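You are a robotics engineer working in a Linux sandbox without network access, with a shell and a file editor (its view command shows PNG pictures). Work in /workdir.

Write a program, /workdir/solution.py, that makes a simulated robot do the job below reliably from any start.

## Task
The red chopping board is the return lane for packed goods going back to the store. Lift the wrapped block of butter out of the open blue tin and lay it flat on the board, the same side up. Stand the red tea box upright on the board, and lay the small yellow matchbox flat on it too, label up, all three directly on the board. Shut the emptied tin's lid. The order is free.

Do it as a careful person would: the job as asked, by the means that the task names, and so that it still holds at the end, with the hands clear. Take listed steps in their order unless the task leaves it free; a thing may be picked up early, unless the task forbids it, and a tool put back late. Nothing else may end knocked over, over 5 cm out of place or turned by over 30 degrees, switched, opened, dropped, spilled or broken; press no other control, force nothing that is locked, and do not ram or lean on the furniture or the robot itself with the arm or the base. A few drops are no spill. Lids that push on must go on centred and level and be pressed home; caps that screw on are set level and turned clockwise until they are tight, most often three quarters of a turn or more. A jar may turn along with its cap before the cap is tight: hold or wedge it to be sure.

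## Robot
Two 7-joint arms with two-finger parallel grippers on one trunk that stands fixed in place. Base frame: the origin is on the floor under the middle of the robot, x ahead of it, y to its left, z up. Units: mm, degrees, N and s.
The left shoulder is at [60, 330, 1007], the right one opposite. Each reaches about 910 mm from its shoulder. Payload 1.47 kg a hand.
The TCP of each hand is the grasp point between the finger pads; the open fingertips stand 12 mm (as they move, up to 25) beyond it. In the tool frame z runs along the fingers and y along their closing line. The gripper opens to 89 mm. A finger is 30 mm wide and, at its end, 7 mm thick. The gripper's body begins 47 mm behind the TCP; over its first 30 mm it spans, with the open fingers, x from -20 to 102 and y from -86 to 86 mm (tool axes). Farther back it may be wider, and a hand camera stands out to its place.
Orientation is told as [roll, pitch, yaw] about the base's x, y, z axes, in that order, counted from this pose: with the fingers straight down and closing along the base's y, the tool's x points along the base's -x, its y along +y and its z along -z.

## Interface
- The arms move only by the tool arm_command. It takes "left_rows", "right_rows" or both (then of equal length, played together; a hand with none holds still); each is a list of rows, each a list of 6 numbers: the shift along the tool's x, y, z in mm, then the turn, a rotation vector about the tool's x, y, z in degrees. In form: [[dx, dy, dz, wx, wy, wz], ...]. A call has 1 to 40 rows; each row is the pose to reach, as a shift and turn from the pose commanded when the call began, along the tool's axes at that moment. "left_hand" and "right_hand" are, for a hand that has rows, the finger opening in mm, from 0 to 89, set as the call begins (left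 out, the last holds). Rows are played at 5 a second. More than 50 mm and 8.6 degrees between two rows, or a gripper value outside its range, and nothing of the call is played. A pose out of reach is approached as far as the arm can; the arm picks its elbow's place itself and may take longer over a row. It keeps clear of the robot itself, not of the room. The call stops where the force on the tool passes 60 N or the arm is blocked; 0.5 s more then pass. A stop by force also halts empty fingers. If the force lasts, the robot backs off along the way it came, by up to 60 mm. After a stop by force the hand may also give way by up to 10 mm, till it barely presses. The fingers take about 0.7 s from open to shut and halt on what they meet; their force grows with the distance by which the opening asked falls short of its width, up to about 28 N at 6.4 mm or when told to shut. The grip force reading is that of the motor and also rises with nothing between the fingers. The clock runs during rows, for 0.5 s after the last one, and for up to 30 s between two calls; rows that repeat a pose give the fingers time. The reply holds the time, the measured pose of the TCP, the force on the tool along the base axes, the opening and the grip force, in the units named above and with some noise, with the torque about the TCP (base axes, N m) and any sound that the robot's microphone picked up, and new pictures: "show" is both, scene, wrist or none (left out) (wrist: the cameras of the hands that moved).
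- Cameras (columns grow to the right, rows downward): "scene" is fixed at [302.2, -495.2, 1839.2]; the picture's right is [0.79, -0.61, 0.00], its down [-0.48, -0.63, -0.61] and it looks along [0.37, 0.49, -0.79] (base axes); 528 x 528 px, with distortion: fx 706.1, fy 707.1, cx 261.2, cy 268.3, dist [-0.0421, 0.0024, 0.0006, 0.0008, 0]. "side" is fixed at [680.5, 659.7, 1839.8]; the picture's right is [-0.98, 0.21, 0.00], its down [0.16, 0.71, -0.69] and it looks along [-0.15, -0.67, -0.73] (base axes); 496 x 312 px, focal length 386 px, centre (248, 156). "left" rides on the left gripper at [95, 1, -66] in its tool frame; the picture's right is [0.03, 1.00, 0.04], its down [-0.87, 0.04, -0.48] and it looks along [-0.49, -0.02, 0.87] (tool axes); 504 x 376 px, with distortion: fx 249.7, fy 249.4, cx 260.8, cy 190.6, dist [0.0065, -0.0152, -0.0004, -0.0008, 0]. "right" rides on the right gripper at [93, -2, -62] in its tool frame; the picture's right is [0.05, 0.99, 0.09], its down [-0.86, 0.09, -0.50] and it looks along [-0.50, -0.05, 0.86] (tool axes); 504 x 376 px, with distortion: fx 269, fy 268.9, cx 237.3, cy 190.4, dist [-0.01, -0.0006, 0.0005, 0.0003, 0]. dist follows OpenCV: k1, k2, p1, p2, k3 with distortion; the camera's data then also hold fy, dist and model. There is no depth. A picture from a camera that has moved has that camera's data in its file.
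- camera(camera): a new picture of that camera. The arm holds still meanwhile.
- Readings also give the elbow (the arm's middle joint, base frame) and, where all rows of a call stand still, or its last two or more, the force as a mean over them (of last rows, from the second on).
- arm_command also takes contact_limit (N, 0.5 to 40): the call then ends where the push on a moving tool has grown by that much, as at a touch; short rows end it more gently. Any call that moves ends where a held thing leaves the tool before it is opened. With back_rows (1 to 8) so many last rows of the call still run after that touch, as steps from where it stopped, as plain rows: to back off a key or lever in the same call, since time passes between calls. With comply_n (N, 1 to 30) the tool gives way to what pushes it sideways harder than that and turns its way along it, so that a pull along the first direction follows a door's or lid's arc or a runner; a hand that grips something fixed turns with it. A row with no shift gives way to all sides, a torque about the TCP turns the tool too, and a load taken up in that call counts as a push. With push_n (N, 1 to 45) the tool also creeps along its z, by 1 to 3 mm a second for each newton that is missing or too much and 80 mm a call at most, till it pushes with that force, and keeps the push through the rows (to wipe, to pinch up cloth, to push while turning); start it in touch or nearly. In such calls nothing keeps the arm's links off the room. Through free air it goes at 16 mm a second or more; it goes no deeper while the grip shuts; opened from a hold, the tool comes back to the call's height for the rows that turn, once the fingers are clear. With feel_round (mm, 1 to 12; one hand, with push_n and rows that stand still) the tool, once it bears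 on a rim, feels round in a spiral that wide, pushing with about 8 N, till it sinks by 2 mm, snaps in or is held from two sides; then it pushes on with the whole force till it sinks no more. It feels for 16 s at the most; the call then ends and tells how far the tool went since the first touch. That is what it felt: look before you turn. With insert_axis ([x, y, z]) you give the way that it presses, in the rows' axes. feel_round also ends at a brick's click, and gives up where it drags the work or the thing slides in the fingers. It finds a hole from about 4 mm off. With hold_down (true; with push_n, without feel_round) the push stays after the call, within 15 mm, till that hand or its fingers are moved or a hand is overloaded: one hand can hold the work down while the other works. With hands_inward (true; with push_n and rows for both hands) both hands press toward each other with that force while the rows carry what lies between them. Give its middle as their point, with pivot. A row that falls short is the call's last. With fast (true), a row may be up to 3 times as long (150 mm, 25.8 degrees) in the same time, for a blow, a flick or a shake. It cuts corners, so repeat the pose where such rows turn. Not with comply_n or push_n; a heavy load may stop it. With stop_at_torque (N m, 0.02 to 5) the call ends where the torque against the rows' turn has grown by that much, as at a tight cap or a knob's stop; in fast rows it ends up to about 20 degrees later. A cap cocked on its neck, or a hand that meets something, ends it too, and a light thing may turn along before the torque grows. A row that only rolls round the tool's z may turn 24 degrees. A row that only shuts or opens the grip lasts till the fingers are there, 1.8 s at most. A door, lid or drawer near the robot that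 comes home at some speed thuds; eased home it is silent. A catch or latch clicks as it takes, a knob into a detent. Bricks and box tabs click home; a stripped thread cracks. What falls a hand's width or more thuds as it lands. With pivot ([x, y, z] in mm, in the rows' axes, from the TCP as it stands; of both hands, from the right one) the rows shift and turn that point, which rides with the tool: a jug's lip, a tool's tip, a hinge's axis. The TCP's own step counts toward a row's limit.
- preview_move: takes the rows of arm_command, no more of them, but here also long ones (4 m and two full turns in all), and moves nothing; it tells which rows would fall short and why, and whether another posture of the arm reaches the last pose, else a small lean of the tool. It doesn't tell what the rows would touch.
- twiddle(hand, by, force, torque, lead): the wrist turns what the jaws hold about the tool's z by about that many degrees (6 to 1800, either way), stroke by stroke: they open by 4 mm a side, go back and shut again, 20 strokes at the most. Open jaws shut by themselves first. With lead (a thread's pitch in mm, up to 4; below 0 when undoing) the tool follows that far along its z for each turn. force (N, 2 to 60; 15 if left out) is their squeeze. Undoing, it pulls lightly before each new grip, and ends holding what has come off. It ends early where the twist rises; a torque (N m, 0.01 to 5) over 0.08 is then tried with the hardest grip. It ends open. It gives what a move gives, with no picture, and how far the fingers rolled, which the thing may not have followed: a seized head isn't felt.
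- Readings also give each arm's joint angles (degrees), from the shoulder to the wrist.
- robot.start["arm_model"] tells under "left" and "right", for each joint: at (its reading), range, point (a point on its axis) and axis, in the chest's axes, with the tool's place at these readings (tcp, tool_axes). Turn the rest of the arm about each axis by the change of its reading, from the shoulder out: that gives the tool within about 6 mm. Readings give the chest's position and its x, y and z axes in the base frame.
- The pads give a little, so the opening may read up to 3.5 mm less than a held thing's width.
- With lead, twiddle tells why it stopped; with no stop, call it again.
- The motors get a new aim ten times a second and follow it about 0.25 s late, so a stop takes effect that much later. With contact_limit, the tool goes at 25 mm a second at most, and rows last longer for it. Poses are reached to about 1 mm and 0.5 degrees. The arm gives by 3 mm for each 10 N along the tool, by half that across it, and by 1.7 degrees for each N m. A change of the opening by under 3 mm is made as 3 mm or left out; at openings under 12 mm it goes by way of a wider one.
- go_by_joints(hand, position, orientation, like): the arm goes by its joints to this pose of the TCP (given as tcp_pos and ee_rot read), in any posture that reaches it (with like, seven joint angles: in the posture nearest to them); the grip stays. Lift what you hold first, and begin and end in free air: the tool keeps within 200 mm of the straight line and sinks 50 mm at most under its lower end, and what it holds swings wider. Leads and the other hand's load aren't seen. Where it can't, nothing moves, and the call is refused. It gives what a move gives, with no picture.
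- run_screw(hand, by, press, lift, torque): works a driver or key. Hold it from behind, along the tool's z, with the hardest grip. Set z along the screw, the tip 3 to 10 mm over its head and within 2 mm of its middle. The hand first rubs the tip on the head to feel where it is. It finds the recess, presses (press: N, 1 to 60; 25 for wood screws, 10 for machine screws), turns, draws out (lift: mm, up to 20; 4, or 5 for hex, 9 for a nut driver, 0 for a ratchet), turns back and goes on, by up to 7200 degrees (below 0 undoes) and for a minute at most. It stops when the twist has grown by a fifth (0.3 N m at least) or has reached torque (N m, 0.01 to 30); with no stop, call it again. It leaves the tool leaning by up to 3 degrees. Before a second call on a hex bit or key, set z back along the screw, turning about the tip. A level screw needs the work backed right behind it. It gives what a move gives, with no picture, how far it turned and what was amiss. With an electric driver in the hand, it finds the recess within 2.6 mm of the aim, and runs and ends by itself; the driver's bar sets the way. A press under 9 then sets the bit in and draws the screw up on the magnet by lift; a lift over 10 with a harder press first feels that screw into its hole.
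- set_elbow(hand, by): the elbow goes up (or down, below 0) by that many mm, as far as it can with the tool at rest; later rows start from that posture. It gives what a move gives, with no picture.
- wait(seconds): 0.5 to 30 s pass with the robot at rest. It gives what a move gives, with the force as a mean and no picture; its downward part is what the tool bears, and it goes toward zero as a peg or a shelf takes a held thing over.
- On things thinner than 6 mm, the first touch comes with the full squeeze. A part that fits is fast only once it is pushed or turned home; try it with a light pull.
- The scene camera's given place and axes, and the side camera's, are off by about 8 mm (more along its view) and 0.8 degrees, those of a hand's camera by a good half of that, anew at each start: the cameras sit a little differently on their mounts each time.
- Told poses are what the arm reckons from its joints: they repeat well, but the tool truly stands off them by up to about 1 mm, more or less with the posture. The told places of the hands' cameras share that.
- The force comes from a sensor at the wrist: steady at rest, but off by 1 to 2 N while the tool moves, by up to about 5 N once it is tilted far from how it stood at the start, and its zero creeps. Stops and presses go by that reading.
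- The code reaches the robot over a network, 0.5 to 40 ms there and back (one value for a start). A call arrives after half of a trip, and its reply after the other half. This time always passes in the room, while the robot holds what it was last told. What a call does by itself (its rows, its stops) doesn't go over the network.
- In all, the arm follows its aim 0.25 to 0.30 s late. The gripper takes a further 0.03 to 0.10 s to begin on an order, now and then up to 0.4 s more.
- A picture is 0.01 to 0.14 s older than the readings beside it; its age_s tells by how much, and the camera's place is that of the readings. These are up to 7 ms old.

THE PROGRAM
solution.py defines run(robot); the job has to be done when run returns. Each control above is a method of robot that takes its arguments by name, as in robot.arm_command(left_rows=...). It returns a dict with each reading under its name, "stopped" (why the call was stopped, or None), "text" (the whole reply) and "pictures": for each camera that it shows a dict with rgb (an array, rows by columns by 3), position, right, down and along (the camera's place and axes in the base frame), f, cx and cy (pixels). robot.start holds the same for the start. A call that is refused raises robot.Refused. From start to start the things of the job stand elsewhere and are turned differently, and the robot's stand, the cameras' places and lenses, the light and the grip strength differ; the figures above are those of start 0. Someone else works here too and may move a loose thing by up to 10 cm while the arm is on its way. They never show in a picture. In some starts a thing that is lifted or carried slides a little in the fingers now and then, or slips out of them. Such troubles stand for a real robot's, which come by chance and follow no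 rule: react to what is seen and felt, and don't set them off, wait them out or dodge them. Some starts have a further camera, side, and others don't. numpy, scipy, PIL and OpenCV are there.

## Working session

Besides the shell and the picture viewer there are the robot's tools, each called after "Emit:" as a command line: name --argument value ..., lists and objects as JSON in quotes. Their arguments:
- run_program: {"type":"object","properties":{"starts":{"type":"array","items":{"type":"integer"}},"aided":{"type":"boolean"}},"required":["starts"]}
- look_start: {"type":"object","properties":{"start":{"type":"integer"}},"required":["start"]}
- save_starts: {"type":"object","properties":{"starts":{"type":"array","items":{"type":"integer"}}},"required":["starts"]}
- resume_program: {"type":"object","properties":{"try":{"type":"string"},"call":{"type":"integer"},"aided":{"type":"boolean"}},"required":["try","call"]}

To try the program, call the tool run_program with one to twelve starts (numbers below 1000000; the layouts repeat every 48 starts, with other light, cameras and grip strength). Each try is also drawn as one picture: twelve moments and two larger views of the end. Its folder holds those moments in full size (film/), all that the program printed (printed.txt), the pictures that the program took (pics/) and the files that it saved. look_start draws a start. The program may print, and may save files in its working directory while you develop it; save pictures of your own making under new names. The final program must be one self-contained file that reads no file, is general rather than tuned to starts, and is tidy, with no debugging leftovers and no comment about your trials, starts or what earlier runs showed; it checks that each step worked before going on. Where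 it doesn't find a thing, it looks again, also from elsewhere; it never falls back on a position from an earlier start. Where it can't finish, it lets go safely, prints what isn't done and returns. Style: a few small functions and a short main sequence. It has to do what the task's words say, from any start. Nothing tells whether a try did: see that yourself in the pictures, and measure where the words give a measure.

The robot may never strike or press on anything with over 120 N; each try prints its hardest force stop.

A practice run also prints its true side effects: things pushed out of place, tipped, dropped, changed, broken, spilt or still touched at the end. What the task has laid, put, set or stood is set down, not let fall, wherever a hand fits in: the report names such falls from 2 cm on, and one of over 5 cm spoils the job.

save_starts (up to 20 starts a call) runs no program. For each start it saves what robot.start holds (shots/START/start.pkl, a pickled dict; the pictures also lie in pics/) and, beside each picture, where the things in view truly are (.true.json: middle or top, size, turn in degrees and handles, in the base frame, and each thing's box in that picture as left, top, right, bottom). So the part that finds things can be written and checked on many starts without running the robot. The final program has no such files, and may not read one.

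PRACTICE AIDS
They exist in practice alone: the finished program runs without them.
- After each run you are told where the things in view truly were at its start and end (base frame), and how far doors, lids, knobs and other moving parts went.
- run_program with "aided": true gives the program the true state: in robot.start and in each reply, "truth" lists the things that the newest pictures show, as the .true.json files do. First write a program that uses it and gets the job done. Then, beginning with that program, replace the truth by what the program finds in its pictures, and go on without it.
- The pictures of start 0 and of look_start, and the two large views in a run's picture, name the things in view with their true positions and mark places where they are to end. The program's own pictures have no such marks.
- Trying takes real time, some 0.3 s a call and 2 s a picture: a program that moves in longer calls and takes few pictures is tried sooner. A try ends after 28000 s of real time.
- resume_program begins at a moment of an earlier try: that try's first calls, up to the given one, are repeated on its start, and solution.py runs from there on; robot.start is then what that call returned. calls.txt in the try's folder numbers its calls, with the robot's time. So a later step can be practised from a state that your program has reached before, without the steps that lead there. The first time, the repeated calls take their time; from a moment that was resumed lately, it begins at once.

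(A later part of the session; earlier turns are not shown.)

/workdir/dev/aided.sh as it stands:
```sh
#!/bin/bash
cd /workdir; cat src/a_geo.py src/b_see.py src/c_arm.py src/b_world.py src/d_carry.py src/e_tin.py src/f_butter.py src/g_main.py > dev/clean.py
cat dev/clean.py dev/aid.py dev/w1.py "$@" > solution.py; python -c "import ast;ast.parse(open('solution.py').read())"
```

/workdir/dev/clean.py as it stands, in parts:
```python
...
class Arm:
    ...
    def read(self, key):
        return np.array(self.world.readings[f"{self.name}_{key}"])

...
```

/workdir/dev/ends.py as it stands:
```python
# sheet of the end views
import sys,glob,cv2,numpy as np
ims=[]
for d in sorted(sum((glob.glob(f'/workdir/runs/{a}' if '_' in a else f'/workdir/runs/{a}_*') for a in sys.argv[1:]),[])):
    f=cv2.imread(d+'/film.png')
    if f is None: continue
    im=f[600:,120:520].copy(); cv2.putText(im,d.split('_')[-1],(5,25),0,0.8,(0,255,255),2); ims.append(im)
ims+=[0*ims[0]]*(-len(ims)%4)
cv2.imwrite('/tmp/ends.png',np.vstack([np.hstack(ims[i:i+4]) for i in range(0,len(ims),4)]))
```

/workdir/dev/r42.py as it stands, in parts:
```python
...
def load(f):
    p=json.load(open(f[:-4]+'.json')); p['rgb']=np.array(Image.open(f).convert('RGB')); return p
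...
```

Emit:
run_program --starts '[42,90,138,84,85,86,87,88,89,91,211,203]' --aided true

```text
start 42: the program ran to its end; ended at 385 s after 181 calls; force stops 1, the hardest at 60 N; side effects: none; picture: runs/112_start42/film.png
truly, at the start (base frame, mm): butter middle [457.0, -573.0, 918.0], turned -22.0 degrees; chopping board middle [700.0, -403.0, 902.0], turned 123.0 degrees; tea box middle [508.0, -250.0, 956.0], turned 166.0 degrees; matchbox middle [613.0, -114.0, 904.0], turned 64.0 degrees; pantry tin lid middle [473.0, -635.0, 1063.0], turned to 80.0 degrees (shut 0.0, open 105.0)
truly, at the end (base frame, mm): 
truly, parts that move: pantry tin lid turns from 0 (shut) to 105 (open) degrees: 80 at the start, -0 to 102.4 on the way, -0 at the end; matchbox tray slides from 0 (shut) to 38 (open) mm: 0 at the start, 0 to 0 on the way, 0 at the end; gas cooker oven knob turns from 0 (shut) to 210 (open) degrees: 0 at the start, 0 to 0 on the way, 0 at the end
Done.
t=385 calls 181

start 90: the program ran to its end; ended at 414 s after 201 calls; force stops 0; side effects: none; picture: runs/112_start90/film.png
truly, at the start (base frame, mm): butter middle [457.0, -573.0, 918.0], turned -22.0 degrees; chopping board middle [700.0, -402.0, 902.0], turned 123.0 degrees; tea box middle [508.0, -250.0, 956.0], turned 166.0 degrees; matchbox middle [613.0, -114.0, 904.0], turned 64.0 degrees; pantry tin lid middle [473.0, -634.0, 1063.0], turned to 80.0 degrees (shut 0.0, open 105.0)
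truly, at the end (base frame, mm): 
truly, parts that move: pantry tin lid turns from 0 (shut) to 105 (open) degrees: 80 at the start, -0 to 101.4 on the way, -0 at the end; matchbox tray slides from 0 (shut) to 38 (open) mm: 0 at the start, 0 to 0 on the way, 0 at the end; gas cooker oven knob turns from 0 (shut) to 210 (open) degrees: 0 at the start, 0 to 0 on the way, 0 at the end
Done.
t=414 calls 201

start 138: the program ran to its end; ended at 381 s after 180 calls; force stops 0; side effects: none; picture: runs/112_start138/film.png
truly, at the start (base frame, mm): butter middle [457.0, -573.0, 918.0], turned -22.0 degrees; chopping board middle [700.0, -403.0, 902.0], turned 123.0 degrees; tea box middle [508.0, -250.0, 956.0], turned 166.0 degrees; matchbox middle [613.0, -114.0, 904.0], turned 64.0 degrees; pantry tin lid middle [473.0, -635.0, 1063.0], turned to 80.0 degrees (shut 0.0, open 105.0)
truly, at the end (base frame, mm): 
truly, parts that move: pantry tin lid turns from 0 (shut) to 105 (open) degrees: 80 at the start, -0 to 101.6 on the way, -0 at the end; matchbox tray slides from 0 (shut) to 38 (open) mm: 0 at the start, 0 to 0 on the way, 0 at the end; gas cooker oven knob turns from 0 (shut) to 210 (open) degrees: 0 at the start, 0 to 0 on the way, 0 at the end
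Done.
t=381 calls 180

start 84: the program ran to its end; ended at 511 s after 248 calls; force stops 0; side effects: none; picture: runs/112_start84/film.png
truly, at the start (base frame, mm): butter middle [671.0, -278.0, 928.0], turned -111.0 degrees; chopping board middle [797.0, 29.0, 912.0], turned 166.0 degrees; tea box middle [530.0, -77.0, 966.0], turned 48.0 degrees; matchbox middle [597.0, 153.0, 914.0], turned -142.0 degrees; pantry tin lid middle [747.0, -255.0, 1073.0], turned to 94.3 degrees (shut 0.0, open 105.0)
truly, at the end (base frame, mm): 
truly, parts that move: pantry tin lid turns from 0 (shut) to 105 (open) degrees: 94.3 at the start, -0 to 101.8 on the way, -0 at the end; matchbox tray slides from 0 (shut) to 38 (open) mm: 0 at the start, 0 to 0 on the way, 0 at the end; gas cooker oven knob turns from 0 (shut) to 210 (open) degrees: -0 at the start, -0 to -0 on the way, -0 at the end
bring_to_board: the fingers did not get round the tea box
Done.
t=511 calls 248

start 85: the program ran to its end; ended at 620 s after 265 calls; force stops 0; side effects: none; picture: runs/112_start85/film.png
truly, at the start (base frame, mm): butter middle [704.0, -248.0, 920.0], turned -95.0 degrees; chopping board middle [733.0, 72.0, 904.0], turned -169.0 degrees; tea box middle [520.0, -220.0, 958.0], turned 85.0 degrees; matchbox middle [625.0, 307.0, 906.0], turned -151.0 degrees; pantry tin lid middle [771.0, -270.0, 1064.0], turned to 102.6 degrees (shut 0.0, open 105.0)
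truly, at the end (base frame, mm): 
truly, parts that move: pantry tin lid turns from 0 (shut) to 105 (open) degrees: 102.6 at the start, -0 to 105 on the way, -0 at the end; matchbox tray slides from 0 (shut) to 38 (open) mm: 0 at the start, 0 to 0 on the way, 0 at the end
Done.
t=620 calls 265

start 86: the program ran to its end; ended at 406 s after 195 calls; force stops 0; side effects: none; picture: runs/112_start86/film.png
truly, at the start (base frame, mm): butter middle [673.0, -243.0, 924.0], turned 118.0 degrees; chopping board middle [759.0, 38.0, 908.0], turned 164.0 degrees; tea box middle [549.0, 184.0, 962.0], turned -50.0 degrees; matchbox middle [756.0, 289.0, 910.0], turned -51.0 degrees; pantry tin lid middle [716.0, -269.0, 1068.0], turned to 76.4 degrees (shut 0.0, open 105.0)
truly, at the end (base frame, mm): 
truly, parts that move: pantry tin lid turns from 0 (shut) to 105 (open) degrees: 76.4 at the start, -0 to 101.4 on the way, -0 at the end; matchbox tray slides from 0 (shut) to 38 (open) mm: 0 at the start, 0 to 0 on the way, 0 at the end; gas cooker oven knob turns from 0 (shut) to 210 (open) degrees: -0 at the start, -0 to -0 on the way, -0 at the end
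Done.
t=406 calls 195

start 87: the program ran to its end; ended at 710 s after 331 calls; force stops 0; side effects: none; picture: runs/112_start87/film.png
truly, at the start (base frame, mm): butter middle [699.0, -83.0, 918.0], turned 3.0 degrees; chopping board middle [718.0, 197.0, 902.0], turned -165.0 degrees; tea box middle [499.0, 34.0, 956.0], turned -86.0 degrees; matchbox middle [476.0, 372.0, 904.0], turned 13.0 degrees; pantry tin lid middle [751.0, -99.0, 1062.0], turned to 77.4 degrees (shut 0.0, open 105.0)
truly, at the end (base frame, mm): butter middle [712.0, 95.0, 926.0], turned -15.0 degrees; chopping board middle [718.0, 197.0, 902.0], turned -165.0 degrees; tea box middle [665.0, 316.0, 968.0], turned 15.0 degrees; matchbox middle [683.0, 194.0, 916.0], turned -14.0 degrees; pantry tin lid middle [686.0, -106.0, 1000.0], turned to -0.0 degrees (shut 0.0, open 105.0); mate cup middle [543.0, 509.0, 943.0], turned 167.0 degrees; coffee cup middle [770.0, 360.0, 1391.0], turned -143.0 degrees; kettle lid middle [499.0, 719.0, 1046.0], turned -153.0 degrees; matchbox tray middle [683.0, 194.0, 913.0], slid to 0.0 (shut 0.0, open 38.0)
truly, parts that move: pantry tin lid turns from 0 (shut) to 105 (open) degrees: 77.4 at the start, -0 to 102.3 on the way, -0 at the end; matchbox tray slides from 0 (shut) to 38 (open) mm: 0 at the start, 0 to 0 on the way, 0 at the end; gas cooker oven knob turns from 0 (shut) to 210 (open) degrees: 0 at the start, 0 to 0 on the way, 0 at the end; gas cooker small ring knob turns from 0 (shut) to 160 (open) degrees: 0 at the start, 0 to 0 on the way, 0 at the end
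bring_to_board: the tea box is not to be seen
bring_to_board: the tea box did not come along
bring_to_board: stopped in row 8 (left hand): the held thing left the tool; the commanded pose is now the measured one
Done.
t=710 calls 331

start 88: the program ran to its end; ended at 653 s after 288 calls; force stops 0; side effects: none; picture: runs/112_start88/film.png
truly, at the start (base frame, mm): butter middle [781.0, -304.0, 930.0], turned 9.0 degrees; chopping board middle [789.0, 21.0, 914.0], turned -169.0 degrees; tea box middle [595.0, -183.0, 968.0], turned 90.0 degrees; matchbox middle [529.0, 254.0, 916.0], turned -104.0 degrees; pantry tin lid middle [832.0, -278.0, 1075.0], turned to 85.0 degrees (shut 0.0, open 105.0); matchbox tray middle [529.0, 254.0, 913.0], slid to 0.0 (shut 0.0, open 38.0)
truly, at the end (base frame, mm): butter middle [786.0, -83.0, 938.0], turned 26.0 degrees; chopping board middle [790.0, 21.0, 914.0], turned -169.0 degrees; tea box middle [744.0, 136.0, 980.0], turned -169.0 degrees; matchbox middle [756.0, 2.0, 928.0], turned -153.0 degrees; pantry tin lid middle [757.0, -288.0, 1012.0], turned to -0.0 degrees (shut 0.0, open 105.0); mate cup middle [553.0, 351.0, 955.0], turned 154.0 degrees; kettle lid middle [621.0, 621.0, 1058.0], turned -152.0 degrees; stove kettle middle [613.0, 646.0, 1027.0], turned -72.0 degrees; gas cooker oven knob middle [427.0, 493.0, 842.0], turned to 0.0 degrees (shut 0.0, open 210.0); pantry tin middle [758.0, -288.0, 958.0], turned -82.0 degrees
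truly, parts that move: pantry tin lid turns from 0 (shut) to 105 (open) degrees: 85 at the start, -0 to 102.7 on the way, -0 at the end; matchbox tray slides from 0 (shut) to 38 (open) mm: 0 at the start, 0 to 0 on the way, 0 at the end; gas cooker oven knob turns from 0 (shut) to 210 (open) degrees: 0 at the start, 0 to 0 on the way, 0 at the end; gas cooker small ring knob turns from 0 (shut) to 160 (open) degrees: 0 at the start, 0 to 0 on the way, 0 at the end
bring_to_board: stopped in row 11 (right hand): the held thing left the tool; the commanded pose is now the measured one
Done.
t=653 calls 288

start 89: the program ran to its end; ended at 412 s after 195 calls; force stops 0; side effects: none; picture: runs/112_start89/film.png
truly, at the start (base frame, mm): butter middle [722.0, -278.0, 914.0], turned 36.0 degrees; chopping board middle [811.0, 56.0, 898.0], turned 172.0 degrees; tea box middle [548.0, -74.0, 952.0], turned -151.0 degrees; matchbox middle [609.0, 98.0, 900.0], turned 167.0 degrees; pantry tin lid middle [783.0, -279.0, 1060.0], turned to 85.0 degrees (shut 0.0, open 105.0)
truly, at the end (base frame, mm): 
truly, parts that move: pantry tin lid turns from 0 (shut) to 105 (open) degrees: 85 at the start, -0 to 101.7 on the way, -0 at the end; matchbox tray slides from 0 (shut) to 38 (open) mm: 0 at the start, 0 to 0 on the way, 0 at the end
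Done.
t=412 calls 195

start 91: the program ran to its end; ended at 496 s after 225 calls; force stops 0; side effects: none; picture: runs/112_start91/film.png
truly, at the start (base frame, mm): butter middle [691.0, -114.0, 926.0], turned -70.0 degrees; chopping board middle [716.0, 234.0, 910.0], turned -179.0 degrees; tea box middle [505.0, 158.0, 964.0], turned -105.0 degrees; matchbox middle [505.0, 451.0, 912.0], turned -60.0 degrees; pantry tin lid middle [742.0, -97.0, 1072.0], turned to 87.1 degrees (shut 0.0, open 105.0); pantry tin middle [678.0, -102.0, 954.0], turned -86.0 degrees
truly, at the end (base frame, mm): butter middle [690.0, 131.0, 934.0], turned -14.0 degrees; chopping board middle [716.0, 234.0, 910.0], turned -179.0 degrees; tea box middle [686.0, 356.0, 976.0], turned 1.0 degrees; matchbox middle [689.0, 236.0, 924.0], turned 166.0 degrees; pantry tin lid middle [677.0, -103.0, 1009.0], turned to -0.0 degrees (shut 0.0, open 105.0); mate cup middle [539.0, 546.0, 952.0], turned -170.0 degrees; coffee cup middle [767.0, 391.0, 1399.0], turned -144.0 degrees; matchbox tray middle [689.0, 236.0, 921.0], slid to 0.0 (shut 0.0, open 38.0)
truly, parts that move: pantry tin lid turns from 0 (shut) to 105 (open) degrees: 87.1 at the start, -0 to 105 on the way, -0 at the end; matchbox tray slides from 0 (shut) to 38 (open) mm: 0 at the start, 0 to 0 on the way, 0 at the end; gas cooker oven knob turns from 0 (shut) to 210 (open) degrees: -0 at the start, -0 to -0 on the way, -0 at the end; gas cooker small ring knob turns from 0 (shut) to 160 (open) degrees: -0 at the start, -0 to -0 on the way, -0 at the end
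Done.
t=496 calls 225

start 211: the program ran to its end; ended at 466 s after 212 calls; force stops 0; side effects: none; picture: runs/112_start211/film.png
truly, at the start (base frame, mm): butter middle [497.0, -554.0, 922.0], turned -138.0 degrees; chopping board middle [725.0, -361.0, 906.0], turned 147.0 degrees; tea box middle [436.0, -308.0, 960.0], turned 86.0 degrees; matchbox middle [721.0, -62.0, 908.0], turned -172.0 degrees; pantry tin lid middle [543.0, -611.0, 1065.0], turned to 103.7 degrees (shut 0.0, open 105.0)
truly, at the end (base frame, mm): 
truly, parts that move: pantry tin lid turns from 0 (shut) to 105 (open) degrees: 103.7 at the start, -0 to 105 on the way, -0 at the end; matchbox tray slides from 0 (shut) to 38 (open) mm: 0 at the start, 0 to 0 on the way, 0 at the end; gas cooker oven knob turns from 0 (shut) to 210 (open) degrees: 0 at the start, 0 to 0 on the way, 0 at the end; gas cooker small ring knob turns from 0 (shut) to 160 (open) degrees: 0 at the start, 0 to 0 on the way, 0 at the end
Done.
t=466 calls 212

start 203: the program ran to its end; ended at 523 s after 241 calls; force stops 0; side effects: none; picture: runs/112_start203/film.png
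truly, at the start (base frame, mm): butter middle [717.0, -239.0, 918.0], turned -110.0 degrees; chopping board middle [818.0, 81.0, 902.0], turned 173.0 degrees; tea box middle [573.0, 65.0, 956.0], turned 86.0 degrees; matchbox middle [562.0, 355.0, 904.0], turned -165.0 degrees; pantry tin lid middle [797.0, -248.0, 1064.0], turned to 87.4 degrees (shut 0.0, open 105.0)
truly, at the end (base frame, mm): butter middle [771.0, -20.0, 926.0], turned -6.0 degrees; chopping board middle [819.0, 81.0, 902.0], turned 173.0 degrees; tea box middle [813.0, 202.0, 968.0], turned 173.0 degrees; matchbox middle [782.0, 70.0, 916.0], turned 173.0 degrees; pantry tin lid middle [723.0, -232.0, 1001.0], turned to -0.0 degrees (shut 0.0, open 105.0); mate cup middle [683.0, 408.0, 944.0], turned -136.0 degrees; pantry tin middle [724.0, -232.0, 946.0], turned -102.0 degrees
truly, parts that move: pantry tin lid turns from 0 (shut) to 105 (open) degrees: 87.4 at the start, -0 to 105 on the way, -0 at the end; matchbox tray slides from 0 (shut) to 38 (open) mm: 0 at the start, 0 to 0 on the way, 0 at the end; gas cooker oven knob turns from 0 (shut) to 210 (open) degrees: 0 at the start, 0 to 0 on the way, 0 at the end; gas cooker small ring knob turns from 0 (shut) to 160 (open) degrees: 0 at the start, 0 to 0 on the way, 0 at the end; gas cooker third ring knob turns from 0 (shut) to 160 (open) degrees: 0 at the start, 0 to 0 on the way, 0 at the end
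Done.
t=523 calls 241
```

```bash
cd /workdir; grep -H "BAD\|FAILED" runs/112_*/trace.txt | grep -v "see butter FAILED" | cut -c1-150 | head -30; python dev/ends.py 112; grep -n "press_lid\|lower_lid" runs/112_start42/trace.txt; python - <<'E'
import pickle,numpy as np
for k,r in pickle.load(open('/workdir/runs/112_start42/moves.pkl','rb')):
    if r.get('stopped') and '60' in r['stopped']: print(k,r['stopped'],r.get('heard'))
E
```

```text
runs/112_start203/trace.txt:   see tin #11 s1.17 moved 5 err [ 8.3 -2.   0.6] -0.3 lid 86/87 BAD
runs/112_start211/trace.txt:   see butter #11 s0.74 moved 0 err [12.2  9.   0. ] -1.0 BAD rel [11.  34.2] 78
runs/112_start211/trace.txt:   see butter #11 s1.04 moved 1 err [12.5  8.9 -0.4] -1.1 BAD rel [10.3 35.2] 78
runs/112_start84/trace.txt:   see tin #8 s0.77 moved 0 err [ 8.2  3.4 -6. ] 0.2 lid 93/94 BAD
runs/112_start84/trace.txt:   see tin #11 s1.07 moved 1 err [ 8.4  3.2 -6. ] 0.4 lid 93/94 BAD
runs/112_start85/trace.txt:   see matchbox #14 s1.22 moved 1 err [  68.8 -243.8   12.5] -48.2 BAD
runs/112_start85/trace.txt:   see tea box #17 s0.99 moved 1 err [166.  403.5  12.5] -74.0 BAD
runs/112_start86/trace.txt:   see butter #25 s1.24 moved 1 err [150.4 -11.5  11.3] -44.4 BAD
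runs/112_start87/trace.txt:   see tin #8 s0.82 moved 0 err [6.5 6.  4. ] 0.9 lid 75/77 BAD
runs/112_start87/trace.txt:   see board #11 s1.13 moved 6 err [ 4.4  7.8 -0.5] 0.4 BAD
runs/112_start87/trace.txt:   see tea box FAILED 0.54
runs/112_start87/trace.txt:   see tin #21 s1.08 moved 8 err [ 7.6  6.7 -0.5] 0.2 lid 76/77 BAD
runs/112_start87/trace.txt:   see board #22 s1.12 moved 3 err [ 4.5 10.2 -0.5] 0.4 BAD
runs/112_start87/trace.txt:   see board #24 s1.13 moved 1 err [ 4.4 10.6 -0.5] 0.4 BAD
runs/112_start87/trace.txt:   see butter #24 s1.01 moved 4 err [ 3.4  8.4 -0.5] -2.5 BAD rel [ 2.9 26.1] -5
runs/112_start87/trace.txt:   see tin #30 s1.11 moved 7 err [ 8.   6.8 -0.5] 0.4 lid 77/77 BAD
runs/112_start87/trace.txt:   see board #31 s1.13 moved 0 err [ 4.6 10.2 -0.5] 0.4 BAD
runs/112_start87/trace.txt:   see board #33 s1.13 moved 0 err [ 4.7 10.  -0.5] 0.3 BAD
runs/112_start87/trace.txt:   see butter #33 s1.02 moved 1 err [ 2.4  8.4 -0.5] -2.9 BAD rel [ 2.  26.3] -5
runs/112_start87/trace.txt:   see tin #50 s1.09 moved 8 err [ 6.9  6.  -0.5] 0.7 lid 98/102 BAD
runs/112_start87/trace.txt:   see board #51 s1.03 moved 1 err [ 4.6  9.6 -0.5] 0.1 BAD
runs/112_start87/trace.txt:   see board #53 s1.03 moved 0 err [ 4.6  9.4 -0.5] 0.1 BAD
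runs/112_start87/trace.txt:   see tin #65 s0.98 moved 7 err [ 5.9  6.1 -0.5] 0.0 lid 0/-0 BAD
runs/112_start87/trace.txt:   see board #66 s1.08 moved 1 err [ 4.2  9.2 -0.5] -0.2 BAD
runs/112_start87/trace.txt:   see tin #68 s1.00 moved 1 err [ 6.9  6.5 -0.5] -0.2 lid 0/-0 BAD
runs/112_start87/trace.txt:   see board #68 s1.08 moved 0 err [ 4.   9.4 -0.5] -0.1 BAD
runs/112_start88/trace.txt:   see tin #8 s0.78 moved 0 err [11.3  3.4 -8. ] 0.2 lid 85/85 BAD
runs/112_start88/trace.txt:   see tin #11 s1.13 moved 5 err [11.7 -1.7 -8. ] -0.0 lid 85/85 BAD
runs/112_start89/trace.txt:   see board #37 s1.09 moved 2 err [ 8.1 -4.8  0.6] -0.0 BAD
runs/112_start90/trace.txt:   see butter #11 s0.76 moved 0 err [  0.7 -11.1   4. ] -0.9 BAD rel [ 5.4 10. ] 39
51:lower_lid right t=321 call 152
54:press_lid right t=338 call 160
159 stopped in row 15 (right hand): the force on the tool passed its limit at 60 N (the readings are from after the stop); the commanded pose is now the measured one click
```

View /tmp/ends.png

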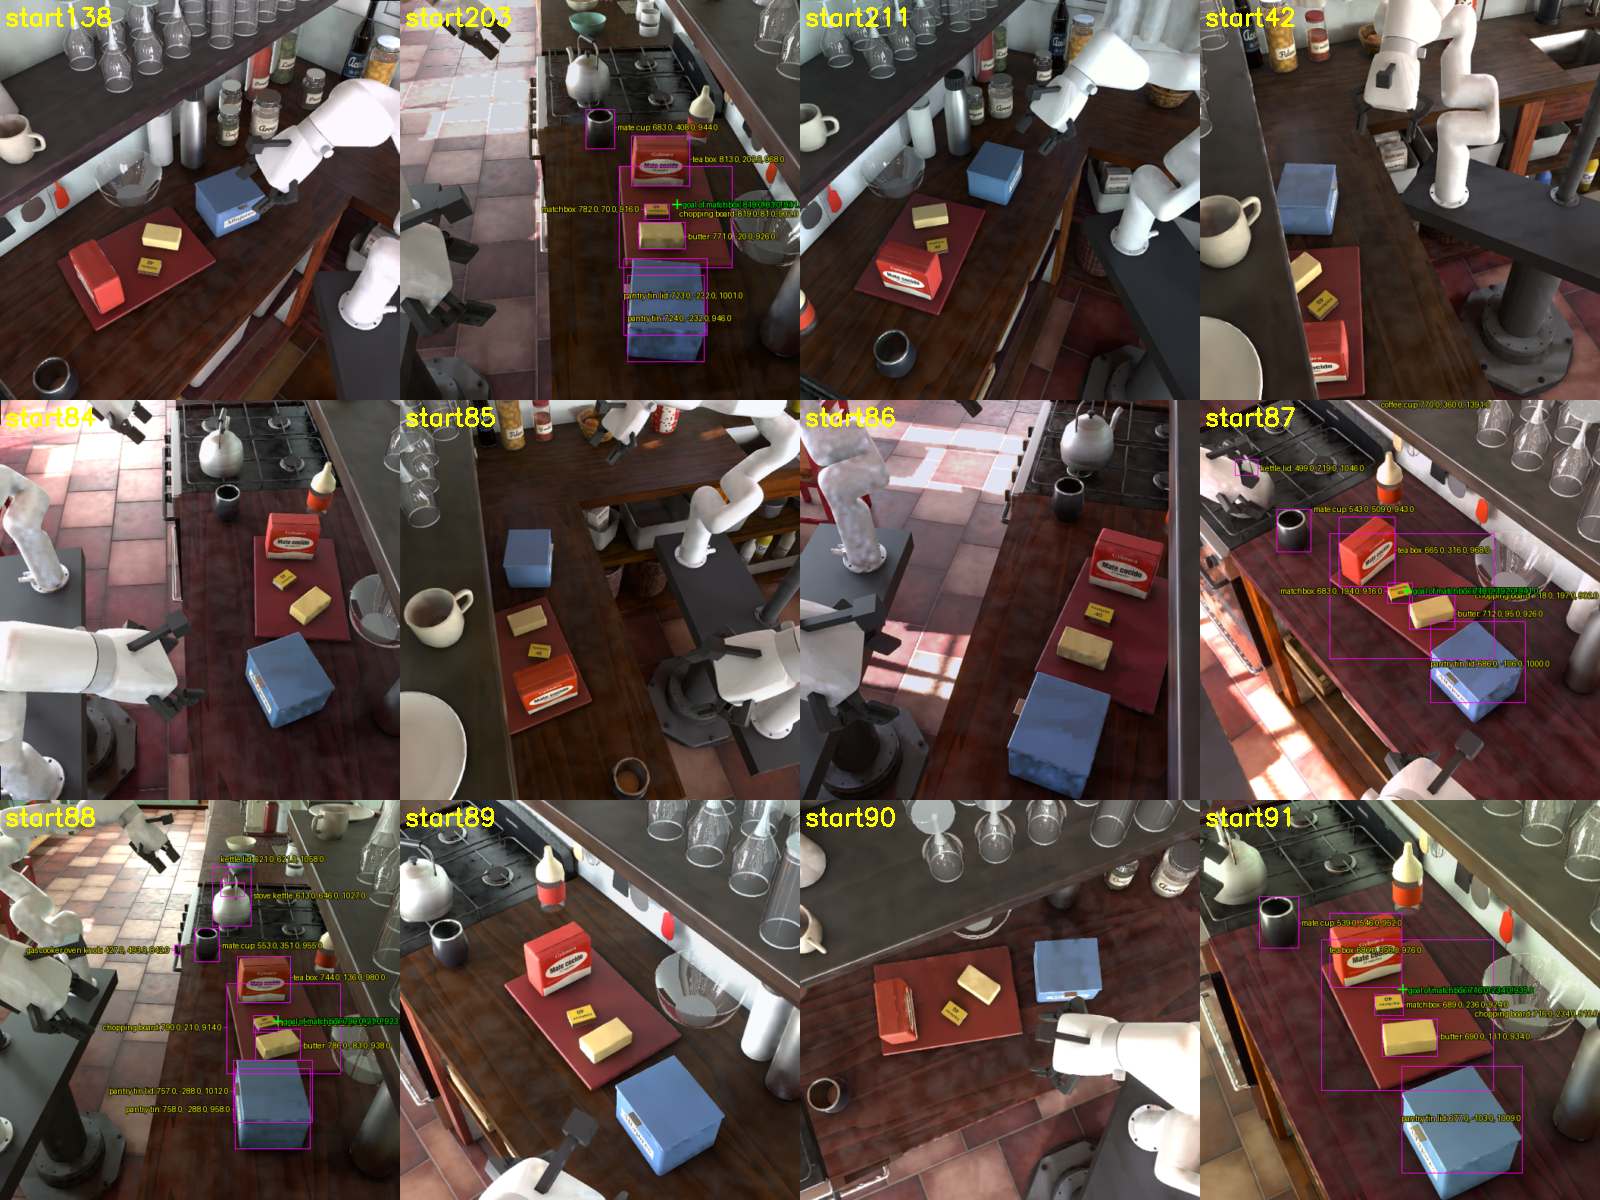

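```bash
cd /workdir; dev/aided.sh; cp dev/clean.py solution.py; cp solution.py dev/final2.py; grep -c "truth\|pickle" solution.py; python -c "
import re;s=open('solution.py').read();print(len(re.findall(r'\n{4,}',s)))
import numpy as np
r=np.random.default_rng(5); L=r.permutation(48); print([int(l+48*r.integers(10,20000)) for l in L])"
```

```text
0
0
[195510, 507101, 312284, 283497, 774070, 147468, 304111, 114450, 143504, 270113, 670706, 556587, 430871, 163193, 767075, 767884, 226463, 57777, 307326, 140551, 767978, 499002, 487051, 279284, 486347, 928765, 227107, 737462, 14434, 301560, 895945, 836484, 82803, 809384, 811239, 435429, 353425, 941152, 913005, 650270, 383716, 202181, 899007, 258394, 534096, 647845, 230926, 302920]
```

Emit:
run_program --starts '[195510,507101,312284,283497,774070,147468,304111,114450,143504,270113,670706,556587]' --aided false

```text
start 195510: the program ran to its end; ended at 573 s after 244 calls; force stops 0; side effects: none; picture: runs/113_start195510/film.png
truly, at the start (base frame, mm): butter middle [615.0, 327.0, 924.0], turned -21.0 degrees; chopping board middle [489.0, 595.0, 908.0], turned -145.0 degrees; tea box middle [392.0, 329.0, 962.0], turned 81.0 degrees; matchbox middle [284.0, 473.0, 910.0], turned -115.0 degrees; pantry tin lid middle [676.0, 398.0, 1068.0], turned to 99.1 degrees (shut 0.0, open 105.0)
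truly, at the end (base frame, mm): 
truly, parts that move: pantry tin lid turns from 0 (shut) to 105 (open) degrees: 99.1 at the start, -0 to 101.1 on the way, -0 at the end; matchbox tray slides from 0 (shut) to 38 (open) mm: 0 at the start, 0 to 0 on the way, 0 at the end
Done.

start 507101: the program ran to its end; ended at 509 s after 237 calls; force stops 0; side effects: none; picture: runs/113_start507101/film.png
truly, at the start (base frame, mm): butter middle [768.0, -213.0, 927.0], turned -59.0 degrees; chopping board middle [823.0, 91.0, 911.0], turned 161.0 degrees; tea box middle [572.0, -87.0, 965.0], turned -137.0 degrees; matchbox middle [612.0, 51.0, 913.0], turned 32.0 degrees; pantry tin lid middle [828.0, -229.0, 1072.0], turned to 80.7 degrees (shut 0.0, open 105.0)
truly, at the end (base frame, mm): butter middle [753.0, 4.0, 935.0], turned 161.0 degrees; chopping board middle [823.0, 91.0, 911.0], turned 161.0 degrees; tea box middle [839.0, 212.0, 977.0], turned 161.0 degrees; matchbox middle [780.0, 89.0, 925.0], turned -19.0 degrees; pantry tin lid middle [759.0, -227.0, 1009.0], turned to -0.0 degrees (shut 0.0, open 105.0); mate cup middle [645.0, 461.0, 952.0], turned -166.0 degrees
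truly, parts that move: pantry tin lid turns from 0 (shut) to 105 (open) degrees: 80.7 at the start, -0 to 102.9 on the way, -0 at the end; matchbox tray slides from 0 (shut) to 38 (open) mm: 0 at the start, 0 to 0 on the way, 0 at the end; gas cooker oven knob turns from 0 (shut) to 210 (open) degrees: -0 at the start, -0 to -0 on the way, -0 at the end
Done.

start 312284: the program ran to its end; ended at 531 s after 253 calls; force stops 0; side effects: none; picture: runs/113_start312284/film.png
truly, at the start (base frame, mm): butter middle [731.0, -177.0, 918.0], turned -154.0 degrees; chopping board middle [780.0, 137.0, 902.0], turned 177.0 degrees; tea box middle [571.0, -68.0, 956.0], turned 112.0 degrees; matchbox middle [503.0, 294.0, 904.0], turned 168.0 degrees; pantry tin lid middle [791.0, -168.0, 1063.0], turned to 82.1 degrees (shut 0.0, open 105.0); matchbox tray middle [503.0, 294.0, 901.0], slid to 0.0 (shut 0.0, open 38.0)
truly, at the end (base frame, mm): butter middle [734.0, 32.0, 926.0], turned -19.0 degrees; chopping board middle [780.0, 136.0, 902.0], turned 177.0 degrees; tea box middle [764.0, 254.0, 968.0], turned 176.0 degrees; matchbox middle [739.0, 121.0, 916.0], turned 161.0 degrees; pantry tin lid middle [719.0, -160.0, 1000.0], turned to -0.0 degrees (shut 0.0, open 105.0); mate cup middle [635.0, 437.0, 943.0], turned 153.0 degrees; coffee cup middle [829.0, 297.0, 1391.0], turned -147.0 degrees; kettle lid middle [596.0, 703.0, 1046.0], turned -177.0 degrees
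truly, parts that move: pantry tin lid turns from 0 (shut) to 105 (open) degrees: 82.1 at the start, -0 to 101.7 on the way, -0 at the end; matchbox tray slides from 0 (shut) to 38 (open) mm: 0 at the start, 0 to 0 on the way, 0 at the end; gas cooker oven knob turns from 0 (shut) to 210 (open) degrees: -0 at the start, -0 to -0 on the way, -0 at the end; gas cooker small ring knob turns from 0 (shut) to 160 (open) degrees: -0 at the start, -0 to -0 on the way, -0 at the end
bring_to_board: stopped in row 9 (right hand): the held thing left the tool; the commanded pose is now the measured one
Done.

start 283497: the program ran to its end; ended at 518 s after 248 calls; force stops 1, the hardest at 60 N; side effects: none; picture: runs/113_start283497/film.png
truly, at the start (base frame, mm): butter middle [709.0, -240.0, 921.0], turned -30.0 degrees; chopping board middle [805.0, 90.0, 905.0], turned 179.0 degrees; tea box middle [510.0, -53.0, 959.0], turned -129.0 degrees; matchbox middle [522.0, 120.0, 907.0], turned -37.0 degrees; pantry tin lid middle [766.0, -248.0, 1066.0], turned to 77.0 degrees (shut 0.0, open 105.0); matchbox tray middle [522.0, 120.0, 905.0], slid to 0.0 (shut 0.0, open 38.0)
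truly, at the end (base frame, mm): butter middle [766.0, -7.0, 929.0], turned 164.0 degrees; chopping board middle [805.0, 90.0, 905.0], turned 179.0 degrees; tea box middle [782.0, 217.0, 971.0], turned 179.0 degrees; matchbox middle [766.0, 82.0, 919.0], turned -16.0 degrees; pantry tin lid middle [695.0, -233.0, 1004.0], turned to -0.0 degrees (shut 0.0, open 105.0); mate cup middle [674.0, 433.0, 947.0], turned -154.0 degrees; pantry tin middle [695.0, -233.0, 949.0], turned -101.0 degrees
truly, parts that move: pantry tin lid turns from 0 (shut) to 105 (open) degrees: 77 at the start, -0 to 101.8 on the way, -0 at the end; matchbox tray slides from 0 (shut) to 38 (open) mm: 0 at the start, 0 to 0 on the way, 0 at the end
bring_to_board: stopped in row 4 (left hand): the held thing left the tool; the commanded pose is now the measured one
Done.

start 774070: the program ran to its end; ended at 639 s after 306 calls; force stops 0; side effects: none; picture: runs/113_start774070/film.png
truly, at the start (base frame, mm): butter middle [693.0, -143.0, 920.0], turned -41.0 degrees; chopping board middle [743.0, 204.0, 904.0], turned -172.0 degrees; tea box middle [509.0, 45.0, 958.0], turned 58.0 degrees; matchbox middle [555.0, 216.0, 906.0], turned -115.0 degrees; pantry tin lid middle [762.0, -141.0, 1066.0], turned to 88.8 degrees (shut 0.0, open 105.0); matchbox tray middle [555.0, 216.0, 904.0], slid to 0.0 (shut 0.0, open 38.0)
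truly, at the end (base frame, mm): butter middle [733.0, 97.0, 928.0], turned 173.0 degrees; chopping board middle [744.0, 204.0, 904.0], turned -172.0 degrees; tea box middle [701.0, 319.0, 970.0], turned 8.0 degrees; matchbox middle [704.0, 197.0, 918.0], turned 173.0 degrees; pantry tin lid middle [696.0, -156.0, 1003.0], turned to -0.0 degrees (shut 0.0, open 105.0); mate cup middle [560.0, 535.0, 946.0], turned -165.0 degrees; coffee cup middle [796.0, 348.0, 1393.0], turned -147.0 degrees; pantry tin middle [697.0, -156.0, 948.0], turned -78.0 degrees
truly, parts that move: pantry tin lid turns from 0 (shut) to 105 (open) degrees: 88.8 at the start, -0 to 101.9 on the way, -0 at the end; matchbox tray slides from 0 (shut) to 38 (open) mm: 0 at the start, 0 to 0 on the way, 0 at the end; gas cooker oven knob turns from 0 (shut) to 210 (open) degrees: -0 at the start, -0 to -0 on the way, -0 at the end
bring_to_board: stopped in row 12 (left hand): the held thing left the tool; the commanded pose is now the measured one
bring_to_board: the tea box did not come along
Done.

start 147468: the program ran to its end; ended at 490 s after 221 calls; force stops 0; side effects: none; picture: runs/113_start147468/film.png
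truly, at the start (base frame, mm): butter middle [710.0, -96.0, 928.0], turned 4.0 degrees; chopping board middle [741.0, 224.0, 912.0], turned 175.0 degrees; tea box middle [541.0, -24.0, 966.0], turned -67.0 degrees; matchbox middle [447.0, 294.0, 914.0], turned 89.0 degrees; pantry tin lid middle [767.0, -105.0, 1073.0], turned to 80.8 degrees (shut 0.0, open 105.0)
truly, at the end (base frame, mm): butter middle [691.0, 121.0, 936.0], turned -4.0 degrees; chopping board middle [741.0, 224.0, 912.0], turned 175.0 degrees; tea box middle [724.0, 344.0, 978.0], turned -5.0 degrees; matchbox middle [699.0, 211.0, 926.0], turned 176.0 degrees; pantry tin lid middle [698.0, -115.0, 1011.0], turned to -0.0 degrees (shut 0.0, open 105.0); mate cup middle [476.0, 575.0, 954.0], turned 161.0 degrees; coffee cup middle [785.0, 393.0, 1401.0], turned -145.0 degrees; matchbox tray middle [699.0, 211.0, 924.0], slid to 0.0 (shut 0.0, open 38.0)
truly, parts that move: pantry tin lid turns from 0 (shut) to 105 (open) degrees: 80.8 at the start, -0 to 105 on the way, -0 at the end; matchbox tray slides from 0 (shut) to 38 (open) mm: 0 at the start, 0 to 0 on the way, 0 at the end; gas cooker oven knob turns from 0 (shut) to 210 (open) degrees: 0 at the start, 0 to 0 on the way, 0 at the end
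Done.

start 304111: the program ran to its end; ended at 883 s after 387 calls; force stops 1, the hardest at 60 N; side effects: none; picture: runs/113_start304111/film.png
truly, at the start (base frame, mm): butter middle [374.0, -629.0, 921.0], turned -147.0 degrees; chopping board middle [665.0, -450.0, 905.0], turned 122.0 degrees; tea box middle [360.0, -454.0, 959.0], turned -72.0 degrees; matchbox middle [546.0, -174.0, 907.0], turned 10.0 degrees; pantry tin lid middle [412.0, -694.0, 1066.0], turned to 79.7 degrees (shut 0.0, open 105.0); matchbox tray middle [546.0, -174.0, 905.0], slid to 0.0 (shut 0.0, open 38.0)
truly, at the end (base frame, mm): 
truly, parts that move: pantry tin lid turns from 0 (shut) to 105 (open) degrees: 79.7 at the start, -0 to 103.8 on the way, -0 at the end; matchbox tray slides from 0 (shut) to 38 (open) mm: 0 at the start, 0 to 0 on the way, 0 at the end; gas cooker oven knob turns from 0 (shut) to 210 (open) degrees: -0 at the start, -0 to -0 on the way, -0 at the end
bring_to_board: the right hand did not reach its pose
bring_to_board: stopped in row 12 (right hand): the held thing left the tool; the commanded pose is now the measured one
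bring_to_board: the butter is not to be seen
Done.

start 114450: the program ran to its end; ended at 483 s after 218 calls; force stops 0; side effects: none; picture: runs/113_start114450/film.png
truly, at the start (base frame, mm): butter middle [735.0, -210.0, 914.0], turned 86.0 degrees; chopping board middle [783.0, 133.0, 898.0], turned -174.0 degrees; tea box middle [565.0, -123.0, 952.0], turned -39.0 degrees; matchbox middle [499.0, 327.0, 900.0], turned 119.0 degrees; pantry tin lid middle [786.0, -237.0, 1059.0], turned to 79.9 degrees (shut 0.0, open 105.0); matchbox tray middle [499.0, 327.0, 898.0], slid to 0.0 (shut 0.0, open 38.0)
truly, at the end (base frame, mm): butter middle [765.0, 26.0, 922.0], turned -9.0 degrees; chopping board middle [783.0, 133.0, 898.0], turned -174.0 degrees; tea box middle [741.0, 250.0, 964.0], turned 6.0 degrees; matchbox middle [741.0, 116.0, 912.0], turned -9.0 degrees; pantry tin lid middle [708.0, -214.0, 997.0], turned to -0.0 degrees (shut 0.0, open 105.0); mate cup middle [581.0, 416.0, 940.0], turned -146.0 degrees; pantry tin middle [709.0, -214.0, 942.0], turned -106.0 degrees; kettle lid middle [632.0, 695.0, 1042.0], turned -180.0 degrees
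truly, parts that move: pantry tin lid turns from 0 (shut) to 105 (open) degrees: 79.9 at the start, -0 to 105 on the way, -0 at the end; matchbox tray slides from 0 (shut) to 38 (open) mm: 0 at the start, 0 to 0 on the way, 0 at the end
Done.

start 143504: the program ran to its end; ended at 503 s after 234 calls; force stops 0; side effects: none; picture: runs/113_start143504/film.png
truly, at the start (base frame, mm): butter middle [684.0, -106.0, 915.0], turned 133.0 degrees; chopping board middle [722.0, 245.0, 899.0], turned -177.0 degrees; tea box middle [532.0, -50.0, 953.0], turned 101.0 degrees; matchbox middle [399.0, 517.0, 901.0], turned -49.0 degrees; pantry tin lid middle [746.0, -85.0, 1061.0], turned to 85.0 degrees (shut 0.0, open 105.0); pantry tin middle [684.0, -90.0, 943.0], turned -85.0 degrees
truly, at the end (base frame, mm): butter middle [685.0, 139.0, 923.0], turned -177.0 degrees; chopping board middle [722.0, 245.0, 899.0], turned -177.0 degrees; tea box middle [687.0, 365.0, 965.0], turned -177.0 degrees; matchbox middle [680.0, 229.0, 913.0], turned 3.0 degrees; pantry tin lid middle [683.0, -90.0, 998.0], turned to -0.0 degrees (shut 0.0, open 105.0); mate cup middle [512.0, 519.0, 941.0], turned 174.0 degrees; coffee cup middle [764.0, 397.0, 1388.0], turned -143.0 degrees; matchbox tray middle [680.0, 229.0, 911.0], slid to 0.0 (shut 0.0, open 38.0)
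truly, parts that move: pantry tin lid turns from 0 (shut) to 105 (open) degrees: 85 at the start, -0 to 102.4 on the way, -0 at the end; matchbox tray slides from 0 (shut) to 38 (open) mm: 0 at the start, 0 to 0 on the way, 0 at the end; gas cooker oven knob turns from 0 (shut) to 210 (open) degrees: 0 at the start, 0 to 0 on the way, 0 at the end; gas cooker small ring knob turns from 0 (shut) to 160 (open) degrees: 0 at the start, 0 to 0 on the way, 0 at the end
bring_to_board: the tea box is not to be seen
Done.

start 270113: the program ran to its end; ended at 390 s after 188 calls; force stops 0; side effects: none; picture: runs/113_start270113/film.png
truly, at the start (base frame, mm): butter middle [710.0, -198.0, 928.0], turned -155.0 degrees; chopping board middle [662.0, 195.0, 912.0], turned -175.0 degrees; tea box middle [522.0, -156.0, 966.0], turned -51.0 degrees; matchbox middle [474.0, 299.0, 914.0], turned 81.0 degrees; pantry tin lid middle [785.0, -227.0, 1073.0], turned to 97.3 degrees (shut 0.0, open 105.0); matchbox tray middle [474.0, 299.0, 911.0], slid to 0.0 (shut 0.0, open 38.0)
truly, at the end (base frame, mm): butter middle [646.0, 89.0, 936.0], turned -11.0 degrees; chopping board middle [662.0, 195.0, 912.0], turned -175.0 degrees; tea box middle [629.0, 314.0, 978.0], turned 4.0 degrees; matchbox middle [623.0, 193.0, 926.0], turned -11.0 degrees; pantry tin lid middle [694.0, -215.0, 1010.0], turned to -0.0 degrees (shut 0.0, open 105.0); mate cup middle [485.0, 432.0, 953.0], turned 167.0 degrees; kettle lid middle [543.0, 673.0, 1056.0], turned -174.0 degrees; matchbox tray middle [623.0, 193.0, 923.0], slid to 0.0 (shut 0.0, open 38.0); coffee cup middle [795.0, 279.0, 1401.0], turned -144.0 degrees; pantry tin middle [694.0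, -215.0, 956.0], turned -100.0 degrees; stove kettle middle [545.0, 699.0, 1025.0], turned -94.0 degrees
truly, parts that move: pantry tin lid turns from 0 (shut) to 105 (open) degrees: 97.3 at the start, -0 to 101.6 on the way, -0 at the end; matchbox tray slides from 0 (shut) to 38 (open) mm: 0 at the start, 0 to 0 on the way, 0 at the end; gas cooker oven knob turns from 0 (shut) to 210 (open) degrees: 0 at the start, 0 to 0 on the way, 0 at the end; gas cooker small ring knob turns from 0 (shut) to 160 (open) degrees: 0 at the start, 0 to 0 on the way, 0 at the end
Done.

start 670706: the program ran to its end; ended at 476 s after 213 calls; force stops 0; side effects: none; picture: runs/113_start670706/film.png
truly, at the start (base frame, mm): butter middle [641.0, 400.0, 918.0], turned 122.0 degrees; chopping board middle [448.0, 672.0, 902.0], turned -133.0 degrees; tea box middle [456.0, 413.0, 956.0], turned -55.0 degrees; matchbox middle [206.0, 827.0, 904.0], turned -36.0 degrees; pantry tin lid middle [706.0, 441.0, 1064.0], turned to 87.3 degrees (shut 0.0, open 105.0); wine glass middle [583.0, 684.0, 1436.0], turned -83.0 degrees; wine glass middle [650.0, 624.0, 1436.0], turned -85.0 degrees
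truly, at the end (base frame, mm): 
truly, parts that move: pantry tin lid turns from 0 (shut) to 105 (open) degrees: 87.3 at the start, -0 to 105 on the way, -0 at the end; matchbox tray slides from 0 (shut) to 38 (open) mm: 0 at the start, 0 to 0 on the way, 0 at the end; gas cooker oven knob turns from 0 (shut) to 210 (open) degrees: 0 at the start, 0 to 0 on the way, 0 at the end
Done.

start 556587: the program ran to its end; ended at 442 s after 214 calls; force stops 0; side effects: none; picture: runs/113_start556587/film.png
truly, at the start (base frame, mm): butter middle [690.0, -121.0, 931.0], turned 39.0 degrees; chopping board middle [752.0, 185.0, 915.0], turned -174.0 degrees; tea box middle [522.0, 140.0, 969.0], turned -116.0 degrees; matchbox middle [562.0, 398.0, 917.0], turned 54.0 degrees; pantry tin lid middle [769.0, -101.0, 1074.0], turned to 102.7 degrees (shut 0.0, open 105.0)
truly, at the end (base frame, mm): butter middle [725.0, 77.0, 939.0], turned -9.0 degrees; chopping board middle [753.0, 185.0, 915.0], turned -174.0 degrees; tea box middle [714.0, 303.0, 981.0], turned -174.0 degrees; matchbox middle [712.0, 181.0, 929.0], turned -9.0 degrees; pantry tin lid middle [667.0, -126.0, 1013.0], turned to -0.0 degrees (shut 0.0, open 105.0); mate cup middle [510.0, 532.0, 956.0], turned -149.0 degrees; coffee cup middle [811.0, 349.0, 1404.0], turned -148.0 degrees; lid middle [856.0, -250.0, 1191.0], turned -148.0 degrees; pantry tin middle [667.0, -126.0, 959.0], turned -75.0 degrees
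truly, parts that move: pantry tin lid turns from 0 (shut) to 105 (open) degrees: 102.7 at the start, -0 to 102.9 on the way, -0 at the end; matchbox tray slides from 0 (shut) to 38 (open) mm: 0 at the start, 0 to 0 on the way, 0 at the end; gas cooker oven knob turns from 0 (shut) to 210 (open) degrees: -0 at the start, -0 to -0 on the way, -0 at the end; gas cooker small ring knob turns from 0 (shut) to 160 (open) degrees: -0 at the start, -0 to -0 on the way, -0 at the end
Done.
```

```bash
cd /workdir; python dev/ends.py 113
```

```text
(no output)
```

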